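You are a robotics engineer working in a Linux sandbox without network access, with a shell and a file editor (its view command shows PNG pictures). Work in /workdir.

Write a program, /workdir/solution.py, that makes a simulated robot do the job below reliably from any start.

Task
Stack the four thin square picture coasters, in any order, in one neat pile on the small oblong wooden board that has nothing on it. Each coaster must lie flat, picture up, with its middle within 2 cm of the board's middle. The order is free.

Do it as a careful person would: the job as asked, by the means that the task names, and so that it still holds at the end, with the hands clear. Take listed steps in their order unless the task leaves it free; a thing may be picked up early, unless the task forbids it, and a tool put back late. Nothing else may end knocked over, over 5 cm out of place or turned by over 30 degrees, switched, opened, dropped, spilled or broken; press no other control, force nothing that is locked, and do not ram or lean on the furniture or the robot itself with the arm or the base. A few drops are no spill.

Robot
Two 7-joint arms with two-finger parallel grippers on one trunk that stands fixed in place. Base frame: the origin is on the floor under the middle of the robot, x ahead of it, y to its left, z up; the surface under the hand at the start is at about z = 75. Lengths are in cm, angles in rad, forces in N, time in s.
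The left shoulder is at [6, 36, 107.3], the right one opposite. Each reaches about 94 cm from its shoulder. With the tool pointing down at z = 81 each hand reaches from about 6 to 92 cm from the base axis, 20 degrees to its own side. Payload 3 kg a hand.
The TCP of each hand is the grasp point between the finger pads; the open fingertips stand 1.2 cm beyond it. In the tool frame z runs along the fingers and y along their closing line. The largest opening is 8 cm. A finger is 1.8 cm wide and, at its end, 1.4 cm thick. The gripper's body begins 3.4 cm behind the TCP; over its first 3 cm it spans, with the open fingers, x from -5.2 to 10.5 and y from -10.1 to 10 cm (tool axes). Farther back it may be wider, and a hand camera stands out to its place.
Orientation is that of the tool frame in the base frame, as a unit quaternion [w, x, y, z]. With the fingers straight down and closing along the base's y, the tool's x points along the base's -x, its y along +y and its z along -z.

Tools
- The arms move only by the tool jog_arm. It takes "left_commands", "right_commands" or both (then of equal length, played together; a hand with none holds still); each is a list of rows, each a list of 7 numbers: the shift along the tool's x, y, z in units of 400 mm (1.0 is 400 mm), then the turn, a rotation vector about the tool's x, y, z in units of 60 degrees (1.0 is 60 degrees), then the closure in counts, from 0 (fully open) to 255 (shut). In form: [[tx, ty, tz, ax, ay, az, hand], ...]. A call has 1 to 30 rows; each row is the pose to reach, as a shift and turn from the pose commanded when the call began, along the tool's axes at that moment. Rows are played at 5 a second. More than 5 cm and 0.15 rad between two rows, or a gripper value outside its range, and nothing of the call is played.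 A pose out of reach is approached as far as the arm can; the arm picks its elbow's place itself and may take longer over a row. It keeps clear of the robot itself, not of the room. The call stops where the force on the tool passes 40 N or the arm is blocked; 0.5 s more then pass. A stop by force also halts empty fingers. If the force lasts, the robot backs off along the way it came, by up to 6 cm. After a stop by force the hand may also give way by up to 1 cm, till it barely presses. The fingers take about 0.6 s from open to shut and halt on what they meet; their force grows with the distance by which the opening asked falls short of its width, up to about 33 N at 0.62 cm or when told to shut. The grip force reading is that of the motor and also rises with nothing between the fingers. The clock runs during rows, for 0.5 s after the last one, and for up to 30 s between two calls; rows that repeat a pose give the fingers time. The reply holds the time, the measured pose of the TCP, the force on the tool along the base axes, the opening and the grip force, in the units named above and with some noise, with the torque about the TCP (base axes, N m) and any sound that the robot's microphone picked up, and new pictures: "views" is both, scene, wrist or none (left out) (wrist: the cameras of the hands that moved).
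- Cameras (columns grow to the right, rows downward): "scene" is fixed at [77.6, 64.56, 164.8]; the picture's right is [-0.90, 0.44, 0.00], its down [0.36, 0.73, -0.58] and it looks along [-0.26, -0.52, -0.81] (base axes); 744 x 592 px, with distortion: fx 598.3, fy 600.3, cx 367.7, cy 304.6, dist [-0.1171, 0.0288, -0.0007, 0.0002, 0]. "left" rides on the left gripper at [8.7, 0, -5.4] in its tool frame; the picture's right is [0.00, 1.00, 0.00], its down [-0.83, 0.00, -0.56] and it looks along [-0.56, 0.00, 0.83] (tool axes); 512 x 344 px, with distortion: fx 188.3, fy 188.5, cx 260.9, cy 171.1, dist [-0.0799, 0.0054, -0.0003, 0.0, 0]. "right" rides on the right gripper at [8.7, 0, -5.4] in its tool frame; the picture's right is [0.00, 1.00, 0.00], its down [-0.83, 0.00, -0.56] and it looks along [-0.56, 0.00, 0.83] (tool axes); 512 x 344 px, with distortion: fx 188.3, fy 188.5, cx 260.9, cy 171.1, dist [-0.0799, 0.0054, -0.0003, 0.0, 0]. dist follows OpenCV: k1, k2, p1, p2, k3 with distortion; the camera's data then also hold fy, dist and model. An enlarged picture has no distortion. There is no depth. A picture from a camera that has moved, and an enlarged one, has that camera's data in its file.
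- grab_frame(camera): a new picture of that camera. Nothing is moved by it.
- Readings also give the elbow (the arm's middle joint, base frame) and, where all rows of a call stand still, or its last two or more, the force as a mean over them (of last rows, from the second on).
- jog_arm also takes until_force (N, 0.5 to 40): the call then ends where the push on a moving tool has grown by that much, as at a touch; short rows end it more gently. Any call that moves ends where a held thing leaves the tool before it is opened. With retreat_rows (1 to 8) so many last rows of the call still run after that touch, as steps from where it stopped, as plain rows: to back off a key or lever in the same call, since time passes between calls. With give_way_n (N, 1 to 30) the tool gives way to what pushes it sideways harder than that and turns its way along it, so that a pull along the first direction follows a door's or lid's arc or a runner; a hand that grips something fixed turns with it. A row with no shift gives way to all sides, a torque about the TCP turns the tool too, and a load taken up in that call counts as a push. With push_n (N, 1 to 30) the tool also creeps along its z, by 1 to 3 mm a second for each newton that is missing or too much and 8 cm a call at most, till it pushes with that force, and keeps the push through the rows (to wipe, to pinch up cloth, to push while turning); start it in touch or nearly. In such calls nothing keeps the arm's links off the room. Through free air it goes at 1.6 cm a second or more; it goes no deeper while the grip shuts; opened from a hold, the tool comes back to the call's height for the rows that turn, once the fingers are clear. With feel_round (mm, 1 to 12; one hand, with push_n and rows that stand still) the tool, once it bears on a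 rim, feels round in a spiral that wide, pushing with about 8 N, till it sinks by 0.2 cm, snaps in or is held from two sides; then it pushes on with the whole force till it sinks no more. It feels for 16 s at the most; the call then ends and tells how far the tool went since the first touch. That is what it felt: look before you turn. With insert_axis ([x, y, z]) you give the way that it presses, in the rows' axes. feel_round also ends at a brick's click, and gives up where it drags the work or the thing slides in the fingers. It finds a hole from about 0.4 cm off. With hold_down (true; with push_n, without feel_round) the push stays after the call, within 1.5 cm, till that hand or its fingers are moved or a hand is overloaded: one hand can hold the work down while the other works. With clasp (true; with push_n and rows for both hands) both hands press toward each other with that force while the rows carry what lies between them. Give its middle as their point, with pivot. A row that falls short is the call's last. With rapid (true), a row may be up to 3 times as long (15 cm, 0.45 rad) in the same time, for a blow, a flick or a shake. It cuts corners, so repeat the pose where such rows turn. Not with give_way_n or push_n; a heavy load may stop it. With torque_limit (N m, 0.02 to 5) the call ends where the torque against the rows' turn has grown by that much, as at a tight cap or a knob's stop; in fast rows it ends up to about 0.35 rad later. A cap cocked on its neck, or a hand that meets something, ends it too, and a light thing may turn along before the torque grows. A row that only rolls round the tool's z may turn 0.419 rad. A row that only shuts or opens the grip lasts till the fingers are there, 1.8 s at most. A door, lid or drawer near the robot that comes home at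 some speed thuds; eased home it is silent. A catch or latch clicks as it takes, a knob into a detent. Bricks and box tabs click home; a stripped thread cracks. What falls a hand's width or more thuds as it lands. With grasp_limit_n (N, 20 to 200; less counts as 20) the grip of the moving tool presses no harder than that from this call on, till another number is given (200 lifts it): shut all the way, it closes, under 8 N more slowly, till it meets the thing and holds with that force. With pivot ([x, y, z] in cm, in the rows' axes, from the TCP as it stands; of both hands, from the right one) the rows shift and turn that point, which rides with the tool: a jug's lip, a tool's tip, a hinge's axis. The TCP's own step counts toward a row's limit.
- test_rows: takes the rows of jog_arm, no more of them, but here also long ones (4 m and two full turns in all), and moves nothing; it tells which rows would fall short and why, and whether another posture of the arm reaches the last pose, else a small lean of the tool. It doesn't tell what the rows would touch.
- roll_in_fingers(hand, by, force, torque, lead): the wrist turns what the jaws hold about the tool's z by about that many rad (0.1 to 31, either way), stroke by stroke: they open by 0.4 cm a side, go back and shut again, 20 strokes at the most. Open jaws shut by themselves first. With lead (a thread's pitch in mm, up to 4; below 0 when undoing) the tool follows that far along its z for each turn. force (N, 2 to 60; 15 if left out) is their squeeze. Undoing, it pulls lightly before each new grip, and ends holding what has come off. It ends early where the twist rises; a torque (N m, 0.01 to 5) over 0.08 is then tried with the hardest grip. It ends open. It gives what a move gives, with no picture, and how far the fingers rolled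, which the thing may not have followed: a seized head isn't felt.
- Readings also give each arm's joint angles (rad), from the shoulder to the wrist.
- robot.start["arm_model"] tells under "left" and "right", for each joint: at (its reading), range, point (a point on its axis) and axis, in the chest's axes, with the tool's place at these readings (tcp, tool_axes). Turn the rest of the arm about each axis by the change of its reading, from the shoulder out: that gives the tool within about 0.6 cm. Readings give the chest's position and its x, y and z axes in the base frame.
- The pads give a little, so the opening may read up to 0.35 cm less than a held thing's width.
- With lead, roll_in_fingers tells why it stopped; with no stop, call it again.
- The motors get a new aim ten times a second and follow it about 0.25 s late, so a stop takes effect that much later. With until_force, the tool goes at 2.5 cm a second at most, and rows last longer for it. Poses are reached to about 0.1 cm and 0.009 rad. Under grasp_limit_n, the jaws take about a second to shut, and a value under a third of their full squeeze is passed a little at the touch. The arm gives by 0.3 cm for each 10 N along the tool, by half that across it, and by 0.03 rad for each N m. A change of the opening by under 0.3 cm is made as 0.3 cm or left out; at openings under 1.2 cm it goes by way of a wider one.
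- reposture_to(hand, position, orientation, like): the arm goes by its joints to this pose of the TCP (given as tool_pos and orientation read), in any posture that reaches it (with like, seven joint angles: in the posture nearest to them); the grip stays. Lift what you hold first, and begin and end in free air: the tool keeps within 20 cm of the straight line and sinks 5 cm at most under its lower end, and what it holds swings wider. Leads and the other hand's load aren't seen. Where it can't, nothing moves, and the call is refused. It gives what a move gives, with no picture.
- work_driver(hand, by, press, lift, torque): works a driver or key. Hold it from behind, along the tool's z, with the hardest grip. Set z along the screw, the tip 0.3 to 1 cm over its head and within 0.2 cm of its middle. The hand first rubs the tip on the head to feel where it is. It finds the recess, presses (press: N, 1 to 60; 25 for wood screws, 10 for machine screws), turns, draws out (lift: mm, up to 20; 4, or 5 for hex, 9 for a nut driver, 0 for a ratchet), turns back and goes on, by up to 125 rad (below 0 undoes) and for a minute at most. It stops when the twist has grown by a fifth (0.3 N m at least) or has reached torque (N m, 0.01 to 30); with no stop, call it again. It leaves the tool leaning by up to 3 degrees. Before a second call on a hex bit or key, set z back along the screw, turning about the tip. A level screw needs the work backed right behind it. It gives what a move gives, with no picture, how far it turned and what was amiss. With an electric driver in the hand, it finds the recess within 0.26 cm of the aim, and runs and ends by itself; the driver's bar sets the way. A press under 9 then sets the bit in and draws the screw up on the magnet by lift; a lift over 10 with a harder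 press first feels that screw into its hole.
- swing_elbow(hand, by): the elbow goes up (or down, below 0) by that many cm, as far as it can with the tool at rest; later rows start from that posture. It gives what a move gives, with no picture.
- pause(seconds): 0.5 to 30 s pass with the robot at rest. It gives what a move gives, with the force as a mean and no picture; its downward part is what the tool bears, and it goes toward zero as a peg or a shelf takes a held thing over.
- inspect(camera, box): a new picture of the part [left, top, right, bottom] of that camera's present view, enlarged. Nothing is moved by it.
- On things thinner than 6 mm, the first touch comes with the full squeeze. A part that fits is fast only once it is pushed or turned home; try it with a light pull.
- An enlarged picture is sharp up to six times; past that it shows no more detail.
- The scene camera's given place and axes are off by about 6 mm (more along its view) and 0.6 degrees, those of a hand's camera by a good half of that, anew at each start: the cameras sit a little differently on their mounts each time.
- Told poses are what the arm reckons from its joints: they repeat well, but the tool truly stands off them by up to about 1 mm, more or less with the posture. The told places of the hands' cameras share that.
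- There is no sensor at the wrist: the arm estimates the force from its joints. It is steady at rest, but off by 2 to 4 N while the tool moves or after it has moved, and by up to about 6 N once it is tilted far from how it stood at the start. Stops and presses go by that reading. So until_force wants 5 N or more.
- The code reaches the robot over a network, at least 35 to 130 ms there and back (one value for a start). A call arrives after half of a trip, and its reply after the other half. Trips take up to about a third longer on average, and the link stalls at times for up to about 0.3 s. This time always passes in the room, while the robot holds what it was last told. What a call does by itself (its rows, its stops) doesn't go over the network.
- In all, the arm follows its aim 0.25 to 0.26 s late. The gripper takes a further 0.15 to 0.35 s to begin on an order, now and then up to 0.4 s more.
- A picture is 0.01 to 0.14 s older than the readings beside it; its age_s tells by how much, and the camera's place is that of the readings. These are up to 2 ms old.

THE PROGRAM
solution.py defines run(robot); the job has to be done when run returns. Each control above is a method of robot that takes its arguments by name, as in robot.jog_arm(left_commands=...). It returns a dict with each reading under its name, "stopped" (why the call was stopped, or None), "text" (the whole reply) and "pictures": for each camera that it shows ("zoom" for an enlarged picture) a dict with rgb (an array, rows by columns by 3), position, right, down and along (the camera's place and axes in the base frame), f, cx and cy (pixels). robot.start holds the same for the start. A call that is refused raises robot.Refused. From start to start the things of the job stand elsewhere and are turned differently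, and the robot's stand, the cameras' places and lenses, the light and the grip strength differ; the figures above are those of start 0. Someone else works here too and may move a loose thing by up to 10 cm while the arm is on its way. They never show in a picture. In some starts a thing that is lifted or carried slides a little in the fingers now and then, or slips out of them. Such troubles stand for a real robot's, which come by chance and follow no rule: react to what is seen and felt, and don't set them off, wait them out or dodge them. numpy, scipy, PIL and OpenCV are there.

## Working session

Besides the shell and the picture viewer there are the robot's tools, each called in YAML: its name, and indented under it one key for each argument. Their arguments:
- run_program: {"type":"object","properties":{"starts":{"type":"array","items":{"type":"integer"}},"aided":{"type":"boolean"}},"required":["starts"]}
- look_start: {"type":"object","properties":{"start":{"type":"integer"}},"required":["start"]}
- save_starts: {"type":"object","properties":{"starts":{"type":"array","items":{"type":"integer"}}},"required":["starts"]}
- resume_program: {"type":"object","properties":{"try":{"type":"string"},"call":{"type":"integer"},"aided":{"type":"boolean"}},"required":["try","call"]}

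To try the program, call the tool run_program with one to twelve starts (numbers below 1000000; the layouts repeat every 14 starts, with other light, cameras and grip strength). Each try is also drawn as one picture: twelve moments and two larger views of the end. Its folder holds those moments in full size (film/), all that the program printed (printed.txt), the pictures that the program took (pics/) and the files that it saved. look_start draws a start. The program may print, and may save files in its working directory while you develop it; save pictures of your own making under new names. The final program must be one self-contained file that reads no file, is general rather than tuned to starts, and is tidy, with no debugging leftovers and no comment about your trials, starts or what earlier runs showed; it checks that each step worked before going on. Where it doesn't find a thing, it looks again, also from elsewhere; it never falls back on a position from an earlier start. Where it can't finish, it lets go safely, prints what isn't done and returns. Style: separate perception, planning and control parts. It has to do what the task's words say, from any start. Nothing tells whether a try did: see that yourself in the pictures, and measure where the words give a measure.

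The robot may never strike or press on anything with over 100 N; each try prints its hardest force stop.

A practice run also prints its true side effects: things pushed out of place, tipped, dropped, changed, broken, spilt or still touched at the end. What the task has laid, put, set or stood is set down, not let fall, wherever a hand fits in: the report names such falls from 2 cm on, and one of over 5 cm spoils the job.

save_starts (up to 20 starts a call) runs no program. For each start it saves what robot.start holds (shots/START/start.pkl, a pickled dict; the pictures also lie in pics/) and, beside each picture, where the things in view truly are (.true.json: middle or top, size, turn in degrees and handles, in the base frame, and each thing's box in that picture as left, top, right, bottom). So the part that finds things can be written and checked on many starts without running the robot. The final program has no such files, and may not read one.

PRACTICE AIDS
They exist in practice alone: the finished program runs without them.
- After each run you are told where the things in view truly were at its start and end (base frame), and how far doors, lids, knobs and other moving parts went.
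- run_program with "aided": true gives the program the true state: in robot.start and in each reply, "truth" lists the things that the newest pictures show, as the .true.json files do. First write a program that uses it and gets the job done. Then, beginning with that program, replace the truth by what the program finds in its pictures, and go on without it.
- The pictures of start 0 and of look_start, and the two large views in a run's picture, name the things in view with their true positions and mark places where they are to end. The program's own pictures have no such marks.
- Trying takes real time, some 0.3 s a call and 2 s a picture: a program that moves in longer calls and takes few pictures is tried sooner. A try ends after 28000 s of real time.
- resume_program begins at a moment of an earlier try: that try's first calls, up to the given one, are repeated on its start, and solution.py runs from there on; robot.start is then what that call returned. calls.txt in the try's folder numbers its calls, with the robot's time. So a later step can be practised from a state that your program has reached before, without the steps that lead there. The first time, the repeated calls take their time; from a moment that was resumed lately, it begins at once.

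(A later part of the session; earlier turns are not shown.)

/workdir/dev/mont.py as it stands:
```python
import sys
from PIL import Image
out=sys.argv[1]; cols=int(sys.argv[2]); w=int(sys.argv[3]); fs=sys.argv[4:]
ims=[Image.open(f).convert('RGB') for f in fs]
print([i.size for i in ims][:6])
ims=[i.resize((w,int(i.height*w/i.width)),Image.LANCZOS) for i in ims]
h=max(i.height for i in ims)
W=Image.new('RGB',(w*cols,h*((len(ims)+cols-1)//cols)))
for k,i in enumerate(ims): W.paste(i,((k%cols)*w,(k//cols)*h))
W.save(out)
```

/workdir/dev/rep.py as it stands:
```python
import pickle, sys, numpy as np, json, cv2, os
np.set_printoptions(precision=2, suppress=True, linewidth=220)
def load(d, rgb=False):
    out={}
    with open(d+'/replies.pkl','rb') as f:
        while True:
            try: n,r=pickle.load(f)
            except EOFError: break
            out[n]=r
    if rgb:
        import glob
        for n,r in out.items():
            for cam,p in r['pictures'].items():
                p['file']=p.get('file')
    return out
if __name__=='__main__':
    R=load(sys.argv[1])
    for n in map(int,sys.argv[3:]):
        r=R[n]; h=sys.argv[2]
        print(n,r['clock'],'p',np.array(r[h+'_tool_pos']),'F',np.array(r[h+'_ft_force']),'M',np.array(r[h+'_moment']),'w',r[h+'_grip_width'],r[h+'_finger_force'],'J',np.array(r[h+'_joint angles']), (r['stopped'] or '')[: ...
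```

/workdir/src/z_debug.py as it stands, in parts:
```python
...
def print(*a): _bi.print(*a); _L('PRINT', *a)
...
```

run_program:
  starts: [8,22,36,50]
  aided: true

```text
start 8: the program ran to its end; ended at 278 s after 131 calls; force stops 8, the hardest at 40 N; side effects: none; picture: runs/013_start8/film.png
truly, at the start (base frame, cm): coaster middle [41.8, -41.6, 75.2], turned -70.0 degrees; fruit board middle [83.8, 3.8, 75.6], turned 143.0 degrees; coaster middle [45.4, 38.4, 75.2], turned -139.0 degrees; coaster middle [66.7, -14.7, 75.2], turned -22.0 degrees; coaster middle [47.9, 22.6, 75.2], turned 142.0 degrees; table sponge middle [68.5, -37.0, 76.7]; lid middle [82.0, -34.0, 84.9], turned -100.0 degrees; damson jam jar middle [82.0, -34.0, 80.1], turned -100.0 degrees; orange middle [78.3, 47.1, 79.2], turned 134.0 degrees; apple middle [72.2, 54.5, 78.9], turned 132.0 degrees; speckled bowl middle [78.2, 52.5, 79.1], turned 90.0 degrees
truly, at the end (base frame, cm): coaster middle [41.8, -41.6, 75.2], turned -70.0 degrees; fruit board middle [83.8, 3.8, 75.6], turned 143.0 degrees; coaster middle [45.4, 38.4, 75.2], turned -139.0 degrees; coaster middle [66.7, -14.7, 75.2], turned -22.0 degrees; coaster middle [49.1, 21.9, 75.2], turned 138.0 degrees; table sponge middle [68.5, -37.0, 76.7]; lid middle [82.0, -34.0, 84.9], turned -100.0 degrees; damson jam jar middle [82.0, -34.0, 80.1], turned -100.0 degrees; cream jug middle [72.6, -57.2, 81.0], turned 150.0 degrees; shell dish middle [84.0, -46.0, 76.5], turned 90.0 degrees; orange middle [78.3, 47.1, 79.2], turned 134.0 degrees; apple middle [72.2, 54.5, 78.9], turned 132.0 degrees; speckled bowl middle [78.2, 52.5, 79.1], turned 90.0 degrees; walnut middle [95.3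, -43.0, 76.3], turned -117.0 degrees; clementine middle [82.9, 52.0, 78.2], turned 129.0 degrees
c20s.15 shift [ 5.1 -0.6] moved [ 0.2 -7. ] (1.36) dyaw 0 lag -0.02 
c20s.15 shift [8.9 4.4] moved [5.3 2.1] (0.57) dyaw -2 lag 0.18 
c20s.15 shift [-0.48  3.97] moved [-0.4  3.2] (0.81) dyaw 0 lag 0.19 
c20s.15 shift [-4.   1.1] moved [-3.7  0.9] (0.92) dyaw 0 lag 0.17 
c20s.2  shift [3.99 0.22] moved [ 0.6 -0.1] (0.15) dyaw 0 lag 0.19 stopped in row 6 (
c20s.2  shift [ 7.1 -1.7] moved [ 6.8 -1.7] (0.96) dyaw 0 lag 0.19 
c20s.2  shift [-3.86  1.04] moved [-3.5  0.9] (0.90) dyaw 0 lag 0.17 
c20s.2  shift [-4.2  1.1] moved [-3.8  0.9] (0.90) dyaw 0 lag 0.18 
c30s.2  shift [3.99 0.22] moved [ 0.2 -0.1] (0.06) dyaw 0 lag 0.16 stopped in row 4 (
c30s.2  shift [ 7.4 -1.7] moved [ 6.9 -1.7] (0.94) dyaw 0 lag 0.19 
c30s.2  shift [-3.85  1.1 ] moved [-3.5  1. ] (0.91) dyaw 0 lag 0.18 
c30s.2  shift [-4.  1.] moved [-3.7  0.8] (0.92) dyaw -1 lag 0.17 
corns.2 shift [3.99 0.22] moved [ 1.2 -0.2] (0.30) dyaw 0 lag 0.15 stopped in row 9 (
corns.2 shift [ 6.5 -1.6] moved [ 2.3 -0.7] (0.36) dyaw 0 lag 0.18 stopped in row 17 
corns.2 shift [3.58 1.79] moved [3.  1.6] (0.85) dyaw 0 lag 0.20 
corns.2 shift [-6.8 -0.5] moved [-6.  -0.6] (0.88) dyaw 0 lag 0.17 
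w2s.2   shift [4.   0.12] moved [ 2.7 -0.1] (0.68) dyaw 0 lag 0.17 stopped in row 16 
w2s.2   shift [ 4.5 -1.8] moved [ 4.1 -1.8] (0.92) dyaw 0 lag 0.19 
w2s.2   shift [-3.85  1.07] moved [-3.5  1. ] (0.91) dyaw 0 lag 0.19 
w2s.2   shift [-4.1  1. ] moved [-1.2  0.2] (0.29) dyaw 0 lag 0.15 stopped in row 11 
c10s.15 shift [3.23 2.35] moved [3.1 2.1] (0.94) dyaw 0 lag 0.20 
c10s.15 shift [ 2.07 -3.42] moved [ 0.3 -0.3] (0.11) dyaw 0 lag 0.17 stopped in row 5 (
c10s.15 shift [-3.02 -2.62] moved [-2.8 -2.6] (0.96) dyaw 0 lag 0.19 
c10s.15 shift [-3.64  1.66] moved [-3.5  1.5] (0.95) dyaw 0 lag 0.19 
c20p.1  shift [4.  0.1] moved [ 3.8 -0.1] (0.95) dyaw 0 lag 0.10 
c20p.1  shift [ 4.2 -1.8] moved [ 3.5 -1.6] (0.84) dyaw -1 lag 0.10 stopped in row 22 
c20p.1  shift [-3.89  0.94] moved [-3.4  0.9] (0.88) dyaw 0 lag 0.14 
c20p.1  shift [-3.9  0.9] moved [-3.6  0.8] (0.92) dyaw 0 lag 0.12 
c10s.15n shift [4.   0.11] moved [3.8 0. ] (0.95) dyaw 0 lag 0.18 
c10s.15n shift [ 3.9 -1.9] moved [ 0.3 -0.2] (0.08) dyaw 0 lag 0.18 stopped in row 5 (
c10s.15n shift [-1.98 -3.47] moved [-1.8 -3.2] (0.92) dyaw 0 lag 0.20 
c10s.15n shift [-2.6  3.5] moved [-2.5  3.4] (0.97) dyaw 0 lag 0.17 
['stops so far: 8, the hardest at 40 N']

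start 22: the program ran to its end; ended at 295 s after 131 calls; force stops 7, the hardest at 41 N; side effects: none; picture: runs/013_start22/film.png
truly, at the start (base frame, cm): coaster middle [41.8, -41.6, 75.2], turned -70.0 degrees; fruit board middle [83.8, 3.8, 75.6], turned 143.0 degrees; coaster middle [45.4, 38.4, 75.2], turned -139.0 degrees; coaster middle [66.7, -14.7, 75.2], turned -22.0 degrees; coaster middle [47.9, 22.6, 75.2], turned 142.0 degrees; table sponge middle [68.5, -37.0, 76.7]; lid middle [82.0, -34.0, 84.9], turned -100.0 degrees; damson jam jar middle [82.0, -34.0, 80.1], turned -100.0 degrees; orange middle [78.3, 47.1, 79.2], turned 134.0 degrees; apple middle [72.2, 54.5, 78.9], turned 132.0 degrees; cream jug middle [72.6, -57.2, 81.0], turned 150.0 degrees; shell dish middle [84.0, -46.0, 76.5], turned 90.0 degrees; speckled bowl middle [78.2, 52.5, 79.1], turned 90.0 degrees
truly, at the end (base frame, cm): coaster middle [41.8, -41.6, 75.2], turned -70.0 degrees; fruit board middle [83.8, 3.8, 75.6], turned 143.0 degrees; coaster middle [45.4, 38.4, 75.2], turned -139.0 degrees; coaster middle [66.7, -14.7, 75.2], turned -22.0 degrees; coaster middle [47.4, 22.9, 75.2], turned 140.0 degrees; table sponge middle [68.5, -37.0, 76.7]; lid middle [82.0, -34.0, 84.9], turned -100.0 degrees; damson jam jar middle [82.0, -34.0, 80.1], turned -100.0 degrees; cream jug middle [72.6, -57.2, 81.0], turned 150.0 degrees; shell dish middle [84.0, -46.0, 76.5], turned 90.0 degrees; orange middle [78.3, 47.1, 79.2], turned 134.0 degrees; apple middle [72.2, 54.5, 78.9], turned 132.0 degrees; speckled bowl middle [78.2, 52.5, 79.1], turned 90.0 degrees; walnut middle [95.3, -43.0, 76.3], turned -117.0 degrees
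c20s.15 shift [ 5.1 -0.6] moved [ 5.  -0.7] (0.98) dyaw 0 lag 0.18 
c20s.15 shift [ 4.1 -1.9] moved [ 4.  -1.9] (0.98) dyaw 0 lag 0.18 
c20s.15 shift [-3.9  1. ] moved [-3.5  0.8] (0.89) dyaw 0 lag 0.16 
c20s.15 shift [-4.4  1.2] moved [-4.2  1.1] (0.95) dyaw 0 lag 0.17 
c20s.2  shift [4.   0.11] moved [ 2.3 -0.2] (0.58) dyaw 0 lag 0.16 stopped in row 15 
c20s.2  shift [ 5.5 -1.7] moved [ 5.1 -1.7] (0.93) dyaw 0 lag 0.16 
c20s.2  shift [-3.85  1.07] moved [-0.5  0.1] (0.13) dyaw 0 lag 0.18 stopped in row 7 (
c20s.2  shift [-7.1  1.9] moved [-5.7  1.7] (0.81) dyaw 0 lag 0.18 
c30s.2  shift [3.99 0.31] moved [3.7 0.2] (0.93) dyaw 0 lag 0.17 
c30s.2  shift [ 3.29 -2.27] moved [ 3.2 -2.1] (0.96) dyaw 0 lag 0.14 
c30s.2  shift [-4.3  1.1] moved [-3.7  0.9] (0.86) dyaw 0 lag 0.18 
c30s.2  shift [-4.6  1.2] moved [-1.7  0.3] (0.36) dyaw 0 lag 0.17 stopped in row 13 
corns.2 shift [3.1  2.53] moved [2.8 2.4] (0.92) dyaw 0 lag 0.17 
corns.2 shift [ 2.3 -3.5] moved [ 2.  -3.2] (0.90) dyaw 0 lag 0.16 
corns.2 shift [-3.93  0.74] moved [-3.3  0.5] (0.83) dyaw 0 lag 0.15 
corns.2 shift [-4.4  1.2] moved [-3.7  0.8] (0.83) dyaw -1 lag 0.16 
w2s.2   shift [3.97 0.48] moved [ 1.3 -0.1] (0.33) dyaw 0 lag 0.16 stopped in row 10 
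w2s.2   shift [ 6.  -1.5] moved [ 5.7 -1.4] (0.95) dyaw 0 lag 0.20 
w2s.2   shift [-3.89  0.95] moved [-2.8  0.6] (0.72) dyaw 0 lag 0.18 
w2s.2   shift [-4.9  1.3] moved [-4.6  1.1] (0.93) dyaw 0 lag 0.16 
c10s.15 shift [3.99 0.22] moved [2.9 0. ] (0.73) dyaw -1 lag 0.16 stopped in row 23 
c10s.15 shift [ 4.8 -1.8] moved [ 1.8 -0.7] (0.38) dyaw 0 lag 0.19 stopped in row 13 
c10s.15 shift [-3.98 -0.4 ] moved [-3.6 -0.5] (0.91) dyaw 0 lag 0.17 
c10s.15 shift [-2.83  2.83] moved [-2.7  2.7] (0.95) dyaw 0 lag 0.20 
c20p.1  shift [ 5.3 -1.3] moved [ 3.3 -1. ] (0.63) dyaw 0 lag 0.11 stopped in row 21 
c20p.1  shift [ 6.  -2.3] moved [ 5.3 -2.1] (0.89) dyaw 0 lag 0.11 
c20p.1  shift [-3.89  0.94] moved [-3.5  0.8] (0.90) dyaw 0 lag 0.10 
c20p.1  shift [-3.87  1.02] moved [-3.6  0.9] (0.93) dyaw 0 lag 0.11 
c10s.15n shift [4.   0.11] moved [ 3.8 -0.1] (0.95) dyaw 0 lag 0.18 
c10s.15n shift [ 4.  -1.8] moved [ 1.7 -0.8] (0.43) dyaw 0 lag 0.19 stopped in row 16 
c10s.15n shift [-4.  0.] moved [-3.9  0. ] (0.98) dyaw 0 lag 0.18 
c10s.15n shift [-3.5   1.94] moved [-3.4  1.9] (0.97) dyaw 0 lag 0.20 
['stops so far: 7, the hardest at 41 N']

start 36: the program ran to its end; ended at 280 s after 131 calls; force stops 8, the hardest at 40 N; side effects: none; picture: runs/013_start36/film.png
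truly, at the start (base frame, cm): coaster middle [41.8, -41.6, 75.2], turned -70.0 degrees; fruit board middle [83.8, 3.8, 75.6], turned 143.0 degrees; coaster middle [45.4, 38.4, 75.2], turned -139.0 degrees; coaster middle [66.7, -14.7, 75.2], turned -22.0 degrees; coaster middle [47.9, 22.6, 75.2], turned 142.0 degrees; table sponge middle [68.5, -37.0, 76.7]; lid middle [82.0, -34.0, 84.9], turned -100.0 degrees; damson jam jar middle [82.0, -34.0, 80.1], turned -100.0 degrees; shell dish middle [84.0, -46.0, 76.5], turned 90.0 degrees; cream jug middle [72.6, -57.2, 81.0], turned 150.0 degrees; walnut middle [96.2, -32.6, 76.3], turned -17.0 degrees
truly, at the end (base frame, cm): coaster middle [41.8, -41.6, 75.2], turned -70.0 degrees; fruit board middle [83.8, 3.8, 75.6], turned 143.0 degrees; coaster middle [45.4, 38.4, 75.2], turned -139.0 degrees; coaster middle [66.7, -14.7, 75.2], turned -22.0 degrees; coaster middle [49.4, 21.8, 75.2], turned 140.0 degrees; table sponge middle [68.5, -37.0, 76.7]; lid middle [82.0, -34.0, 84.9], turned -100.0 degrees; damson jam jar middle [82.0, -34.0, 80.1], turned -100.0 degrees; cream jug middle [72.6, -57.2, 81.0], turned 150.0 degrees; shell dish middle [84.0, -46.0, 76.5], turned 90.0 degrees; orange middle [78.3, 47.1, 79.2], turned 134.0 degrees; apple middle [72.2, 54.5, 78.9], turned 132.0 degrees; speckled bowl middle [78.2, 52.5, 79.1], turned 90.0 degrees; walnut middle [95.3, -43.0, 76.3], turned -117.0 degrees; clementine middle [82.9, 52.0, 78.2], turned 129.0 degrees
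c20s.15 shift [ 5.1 -0.6] moved [ 4.6 -0.6] (0.90) dyaw 0 lag 0.18 
c20s.15 shift [ 4.5 -2. ] moved [ 1.2 -0.5] (0.26) dyaw 0 lag 0.18 stopped in row 10 
c20s.15 shift [-3.25 -2.32] moved [-3.1 -2.3] (0.97) dyaw 0 lag 0.16 
c20s.15 shift [-1.98  3.47] moved [-1.8  3.1] (0.90) dyaw 0 lag 0.18 
c20s.2  shift [ 4.2 -0.3] moved [ 2.2 -0.4] (0.53) dyaw 0 lag 0.17 stopped in row 14 
c20s.2  shift [ 6.  -1.9] moved [ 5.4 -1.7] (0.90) dyaw 0 lag 0.19 
c20s.2  shift [-3.89  0.92] moved [-3.6  0.8] (0.92) dyaw 0 lag 0.18 
c20s.2  shift [-3.87  1.02] moved [-3.6  0.9] (0.93) dyaw -1 lag 0.18 
c30s.2  shift [4.   0.11] moved [ 2.8 -0.3] (0.70) dyaw 0 lag 0.16 stopped in row 18 
c30s.2  shift [ 5.  -1.6] moved [ 4.7 -1.5] (0.94) dyaw 0 lag 0.18 
c30s.2  shift [-3.89  0.95] moved [-3.5  0.8] (0.90) dyaw 0 lag 0.17 
c30s.2  shift [-4.2  1.1] moved [-1.1  0.3] (0.26) dyaw 0 lag 0.18 stopped in row 10 
corns.2 shift [2.99 2.66] moved [2.5 2.3] (0.85) dyaw 0 lag 0.16 
corns.2 shift [ 2.4 -3.5] moved [ 2.1 -3.3] (0.92) dyaw 0 lag 0.19 
corns.2 shift [-3.91  0.85] moved [-3.5  0.7] (0.89) dyaw 0 lag 0.17 
corns.2 shift [-4.2  1.1] moved [-3.4  0.8] (0.80) dyaw 0 lag 0.17 
w2s.2   shift [3.98 0.37] moved [ 0.2 -0.1] (0.06) dyaw 0 lag 0.16 stopped in row 5 (
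w2s.2   shift [ 7.  -1.6] moved [ 6.  -1.5] (0.86) dyaw -1 lag 0.18 
w2s.2   shift [-3.83  1.15] moved [-3.7  1. ] (0.96) dyaw 0 lag 0.18 
w2s.2   shift [-3.86  1.05] moved [-3.5  1. ] (0.91) dyaw 0 lag 0.16 
c10s.15 shift [ 4.2 -0.1] moved [ 4.1 -0.3] (0.98) dyaw 0 lag 0.16 
c10s.15 shift [ 4.1 -1.8] moved [ 3.7 -1.7] (0.91) dyaw 0 lag 0.19 stopped in row 30 
c10s.15 shift [-3.88  0.97] moved [-3.8  0.9] (0.98) dyaw 0 lag 0.20 
c10s.15 shift [-3.87  1.02] moved [-3.6  0.9] (0.93) dyaw 0 lag 0.18 
c20p.1  shift [4.   0.11] moved [ 3.4 -0.1] (0.85) dyaw 0 lag 0.12 stopped in row 21 
c20p.1  shift [ 4.4 -1.8] moved [ 4.2 -1.7] (0.95) dyaw 0 lag 0.10 
c20p.1  shift [-3.89  0.92] moved [-3.6  0.8] (0.92) dyaw 0 lag 0.12 
c20p.1  shift [-4.2  1.1] moved [-4.1  1. ] (0.97) dyaw 0 lag 0.10 
c10s.15n shift [4.  0.1] moved [ 0.8 -0.1] (0.20) dyaw 0 lag 0.18 stopped in row 9 (
c10s.15n shift [ 7.1 -1.8] moved [ 0.3 -0.2] (0.05) dyaw 0 lag 0.18 stopped in row 3 (
c10s.15n shift [ 3.91 -0.84] moved [ 3.8 -0.9] (0.98) dyaw -1 lag 0.18 
c10s.15n shift [-5.   1.3] moved [-4.6  1.1] (0.92) dyaw 1 lag 0.18 
['stops so far: 8, the hardest at 40 N']

start 50: the program ran to its end; ended at 284 s after 131 calls; force stops 8, the hardest at 40 N; side effects: none; picture: runs/013_start50/film.png
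truly, at the start (base frame, cm): coaster middle [41.8, -41.6, 75.2], turned -70.0 degrees; fruit board middle [83.8, 3.8, 75.6], turned 143.0 degrees; coaster middle [45.4, 38.4, 75.2], turned -139.0 degrees; coaster middle [66.7, -14.7, 75.2], turned -22.0 degrees; coaster middle [47.9, 22.6, 75.2], turned 142.0 degrees; lid middle [82.0, -34.0, 84.9], turned -100.0 degrees; table sponge middle [68.5, -37.0, 76.7]; orange middle [78.3, 47.1, 79.2], turned 134.0 degrees; damson jam jar middle [82.0, -34.0, 80.1], turned -100.0 degrees; apple middle [72.2, 54.5, 78.9], turned 132.0 degrees; speckled bowl middle [78.2, 52.5, 79.1], turned 90.0 degrees; clementine middle [82.9, 52.0, 78.2], turned 129.0 degrees; shell dish middle [84.0, -46.0, 76.5], turned 90.0 degrees; lemon middle [82.8, 58.6, 78.5], turned 124.0 degrees; cream jug middle [72.6, -57.2, 81.0], turned 150.0 degrees; walnut middle [96.2, -32.6, 76.3], turned -17.0 degrees
truly, at the end (base frame, cm): coaster middle [41.8, -41.6, 75.2], turned -70.0 degrees; fruit board middle [83.8, 3.8, 75.6], turned 143.0 degrees; coaster middle [45.4, 38.4, 75.2], turned -139.0 degrees; coaster middle [66.7, -14.7, 75.2], turned -22.0 degrees; coaster middle [49.0, 21.8, 75.2], turned 140.0 degrees; table sponge middle [68.5, -37.0, 76.7]; lid middle [82.0, -34.0, 84.9], turned -100.0 degrees; damson jam jar middle [82.0, -34.0, 80.1], turned -100.0 degrees; cream jug middle [72.6, -57.2, 81.0], turned 150.0 degrees; shell dish middle [84.0, -46.0, 76.5], turned 90.0 degrees; orange middle [78.3, 47.1, 79.2], turned 134.0 degrees; speckled bowl middle [78.2, 52.5, 79.1], turned 90.0 degrees; walnut middle [95.3, -43.0, 76.3], turned -117.0 degrees
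c20s.15 shift [ 5.1 -0.6] moved [ 4.9 -0.6] (0.96) dyaw 0 lag 0.19 
c20s.15 shift [ 4.2 -2. ] moved [ 3.8 -1.9] (0.91) dyaw 0 lag 0.20 stopped in row 30 
c20s.15 shift [-3.88  0.97] moved [-3.7  0.9] (0.95) dyaw 0 lag 0.21 
c20s.15 shift [-3.9  1. ] moved [-3.7  0.8] (0.94) dyaw 0 lag 0.18 
c20s.2  shift [3.99 0.21] moved [ 1.7 -0.1] (0.43) dyaw 0 lag 0.19 stopped in row 12 
c20s.2  shift [ 6.1 -1.7] moved [ 5.9 -1.6] (0.97) dyaw 0 lag 0.21 
c20s.2  shift [-3.89  0.92] moved [-1.1  0.1] (0.28) dyaw 0 lag 0.22 stopped in row 10 
c20s.2  shift [-6.7  1.8] moved [-5.2  1.4] (0.78) dyaw -1 lag 0.20 
c30s.2  shift [3.95 0.63] moved [3.8 0.5] (0.96) dyaw 1 lag 0.20 
c30s.2  shift [ 3.16 -2.46] moved [ 1.4 -1.1] (0.45) dyaw 0 lag 0.21 stopped in row 11 
c30s.2  shift [-4.  0.] moved [-3.9 -0.1] (0.98) dyaw 0 lag 0.21 
c30s.2  shift [-3.72  1.46] moved [-3.5  1.3] (0.93) dyaw -1 lag 0.20 
corns.2 shift [ 4.7 -0.2] moved [ 2.9 -0.3] (0.62) dyaw 0 lag 0.20 stopped in row 18 
corns.2 shift [ 5.8 -1.9] moved [ 4.8 -1.8] (0.84) dyaw 0 lag 0.19 
corns.2 shift [-3.83  1.15] moved [-3.4  1. ] (0.89) dyaw 0 lag 0.18 
corns.2 shift [-3.88  0.97] moved [-3.4  0.8] (0.87) dyaw 0 lag 0.19 
w2s.2   shift [4.   0.11] moved [ 1.7 -0.3] (0.43) dyaw 0 lag 0.19 stopped in row 12 
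w2s.2   shift [ 6.1 -1.6] moved [ 5.7 -1.6] (0.94) dyaw 0 lag 0.22 
w2s.2   shift [-3.85  1.07] moved [-3.5  1. ] (0.91) dyaw 0 lag 0.20 
w2s.2   shift [-4.1  1. ] moved [-2.7  0.5] (0.65) dyaw 0 lag 0.21 stopped in row 18 
c10s.15 shift [3.93 0.76] moved [3.4 0.5] (0.86) dyaw 0 lag 0.21 
c10s.15 shift [ 3.39 -2.12] moved [ 0.2 -0.2] (0.07) dyaw 0 lag 0.20 stopped in row 5 (
c10s.15 shift [-3.12 -2.5 ] moved [-2.9 -2.5] (0.96) dyaw 0 lag 0.21 
c10s.15 shift [-2.46  3.16] moved [-2.2  2.9] (0.91) dyaw 0 lag 0.21 
c20p.1  shift [ 4.1 -0.2] moved [ 2.3 -0.3] (0.57) dyaw -1 lag 0.14 stopped in row 14 
c20p.1  shift [ 5.8 -1.9] moved [ 5.  -1.8] (0.87) dyaw 0 lag 0.13 
c20p.1  shift [-3.85  1.08] moved [-3.6  0.8] (0.92) dyaw 0 lag 0.14 
c20p.1  shift [-3.83  1.17] moved [-3.7  1.1] (0.97) dyaw 0 lag 0.13 
c10s.15n shift [4.1 0. ] moved [ 4.  -0.2] (0.98) dyaw 0 lag 0.21 
c10s.15n shift [ 4.1 -1.8] moved [ 0.4 -0.3] (0.11) dyaw 0 lag 0.20 stopped in row 6 (
c10s.15n shift [-2.06 -3.43] moved [-1.8 -3.2] (0.92) dyaw 0 lag 0.23 
c10s.15n shift [-2.5  3.7] moved [-2.5  3.5] (0.96) dyaw 0 lag 0.22 
['stops so far: 8, the hardest at 40 N']
```

```bash
cd /workdir && cat runs/013_start*/printed.txt | sort -s -k1,1 | awk '{n[$1]++; if ($0 ~ /stopped|ended|touch/) s[$1]++; else {match($0,/\([0-9.]+\)/); f[$1]=f[$1]" "substr($0,RSTART+1,RLENGTH-2)}} END {for (k in n) print k, n[k], s[k]+0, f[k]}' | sort
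```

```text
['stops 4 0     
c10s.15 16 5  0.91 0.95 0.98 0.98 0.93 0.86 0.96 0.91 0.94 0.96 0.95
c10s.15n 16 5  0.95 0.98 0.97 0.98 0.92 0.98 0.92 0.96 0.95 0.92 0.97
c20p.1 16 4  0.89 0.90 0.93 0.95 0.92 0.97 0.87 0.92 0.97 0.95 0.88 0.92
c20s.15 16 2  0.98 0.98 0.89 0.95 0.90 0.97 0.90 0.96 0.95 0.94 1.36 0.57 0.81 0.92
c20s.2 16 6  0.93 0.81 0.90 0.92 0.93 0.97 0.78 0.96 0.90 0.90
c30s.2 16 5  0.93 0.96 0.86 0.94 0.90 0.96 0.98 0.93 0.94 0.91 0.92
corns.2 16 3  0.92 0.90 0.83 0.83 0.85 0.92 0.89 0.80 0.84 0.89 0.87 0.85 0.88
w2s.2 16 6  0.95 0.72 0.93 0.86 0.96 0.91 0.94 0.91 0.92 0.91
```

```bash
cd /workdir && ls runs/010_start0/pics | grep png | head -60 | tr '\n' ' '; python3 - <<'EOF'
import sys; sys.path.insert(0,'/workdir/dev')
from rep import *
R=load('/workdir/runs/010_start0')
print([(n,list(r['pictures'])) for n,r in R.items() if r['pictures']][:20])
EOF
cat runs/010_start0/pics/005_scene.json
```

```text
000_left.png 000_right.png 000_scene.png 001_left.png 001_right.png 004_left.png 004_right.png 005_left.png 005_right.png 005_scene.png 011_left.png 011_right.png 012_left.png 012_right.png 018_left.png 018_right.png 018_scene.png 020_left.png 020_right.png 021_left.png 021_right.png 021_scene.png 022_left.png 022_right.png 026_left.png 026_right.png 027_left.png 027_right.png 027_scene.png 028_left.png 028_right.png 030_left.png 030_right.png 033_left.png 033_right.png 034_left.png 034_right.png 035_left.png 035_right.png 035_scene.png 038_right.png 039_right.png 045_right.png 048_right.png 052_right.png 056_left.png 056_right.png 058_left.png 058_right.png 062_left.png 062_right.png 062_scene.png 064_left.png 064_right.png 065_left.png 065_right.png 065_scene.png 066_left.png 066_right.png 069_left.png [(0, ['scene', 'right', 'left']), (1, ['right',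 'left']), (3, ['right', 'left']), (4, ['scene', 'right', 'left']), (8, ['right', 'left']), (9, ['right', 'left']), (13, ['scene', 'right', 'left']), (15, ['right', 'left']), (16, ['scene', 'right', 'left']), (17, ['right', 'left']), (19, ['right', 'left']), (20, ['scene', 'right', 'left']), (21, ['right', 'left']), (22, ['right', 'left']), (24, ['right', 'left']), (25, ['right', 'left']), (26, ['scene', 'right', 'left']), (28, ['right']), (29, ['right']), (33, ['right'])]
{"position": [77.6, 64.56, 164.8], "right": [-0.896, 0.444, 0.0], "down": [0.3613, 0.7291, -0.5813], "along": [-0.2581, -0.5209, -0.8137], "f": 598.3, "cx": 367.7, "cy": 304.6, "fy": 600.3, "dist": [-0.1171, 0.0288, -0.0007, 0.0002, 0], "model": "radial", "age_s": 0.044}
```

```bash
cd /workdir && python3 - <<'EOF'
s=open('dev/rep.py').read()
a=s.index("    if rgb:"); b=s.index("    return out")
s=s[:a]+"""    import glob
    nums=sorted({os.path.basename(f).split('_')[0] for f in glob.glob(d+'/pics/*.png')},key=int)
    for num,r in zip(nums,[r for r in out.values() if r['pictures']]):
        for cam,p in r['pictures'].items():
            p['file']=f'{d}/pics/{num}_{cam}.png'
            if rgb: p['rgb']=cv2.imread(p['file'])[...,::-1]
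"""+s[b:]
open('dev/rep.py','w').write(s)
EOF
python3 dev/mont.py my/a.png 2 800 runs/010_start0/pics/{018,020,021}_{left,right}.png
```

```text
[(512, 344), (512, 344), (512, 344), (512, 344), (512, 344), (512, 344)]
```

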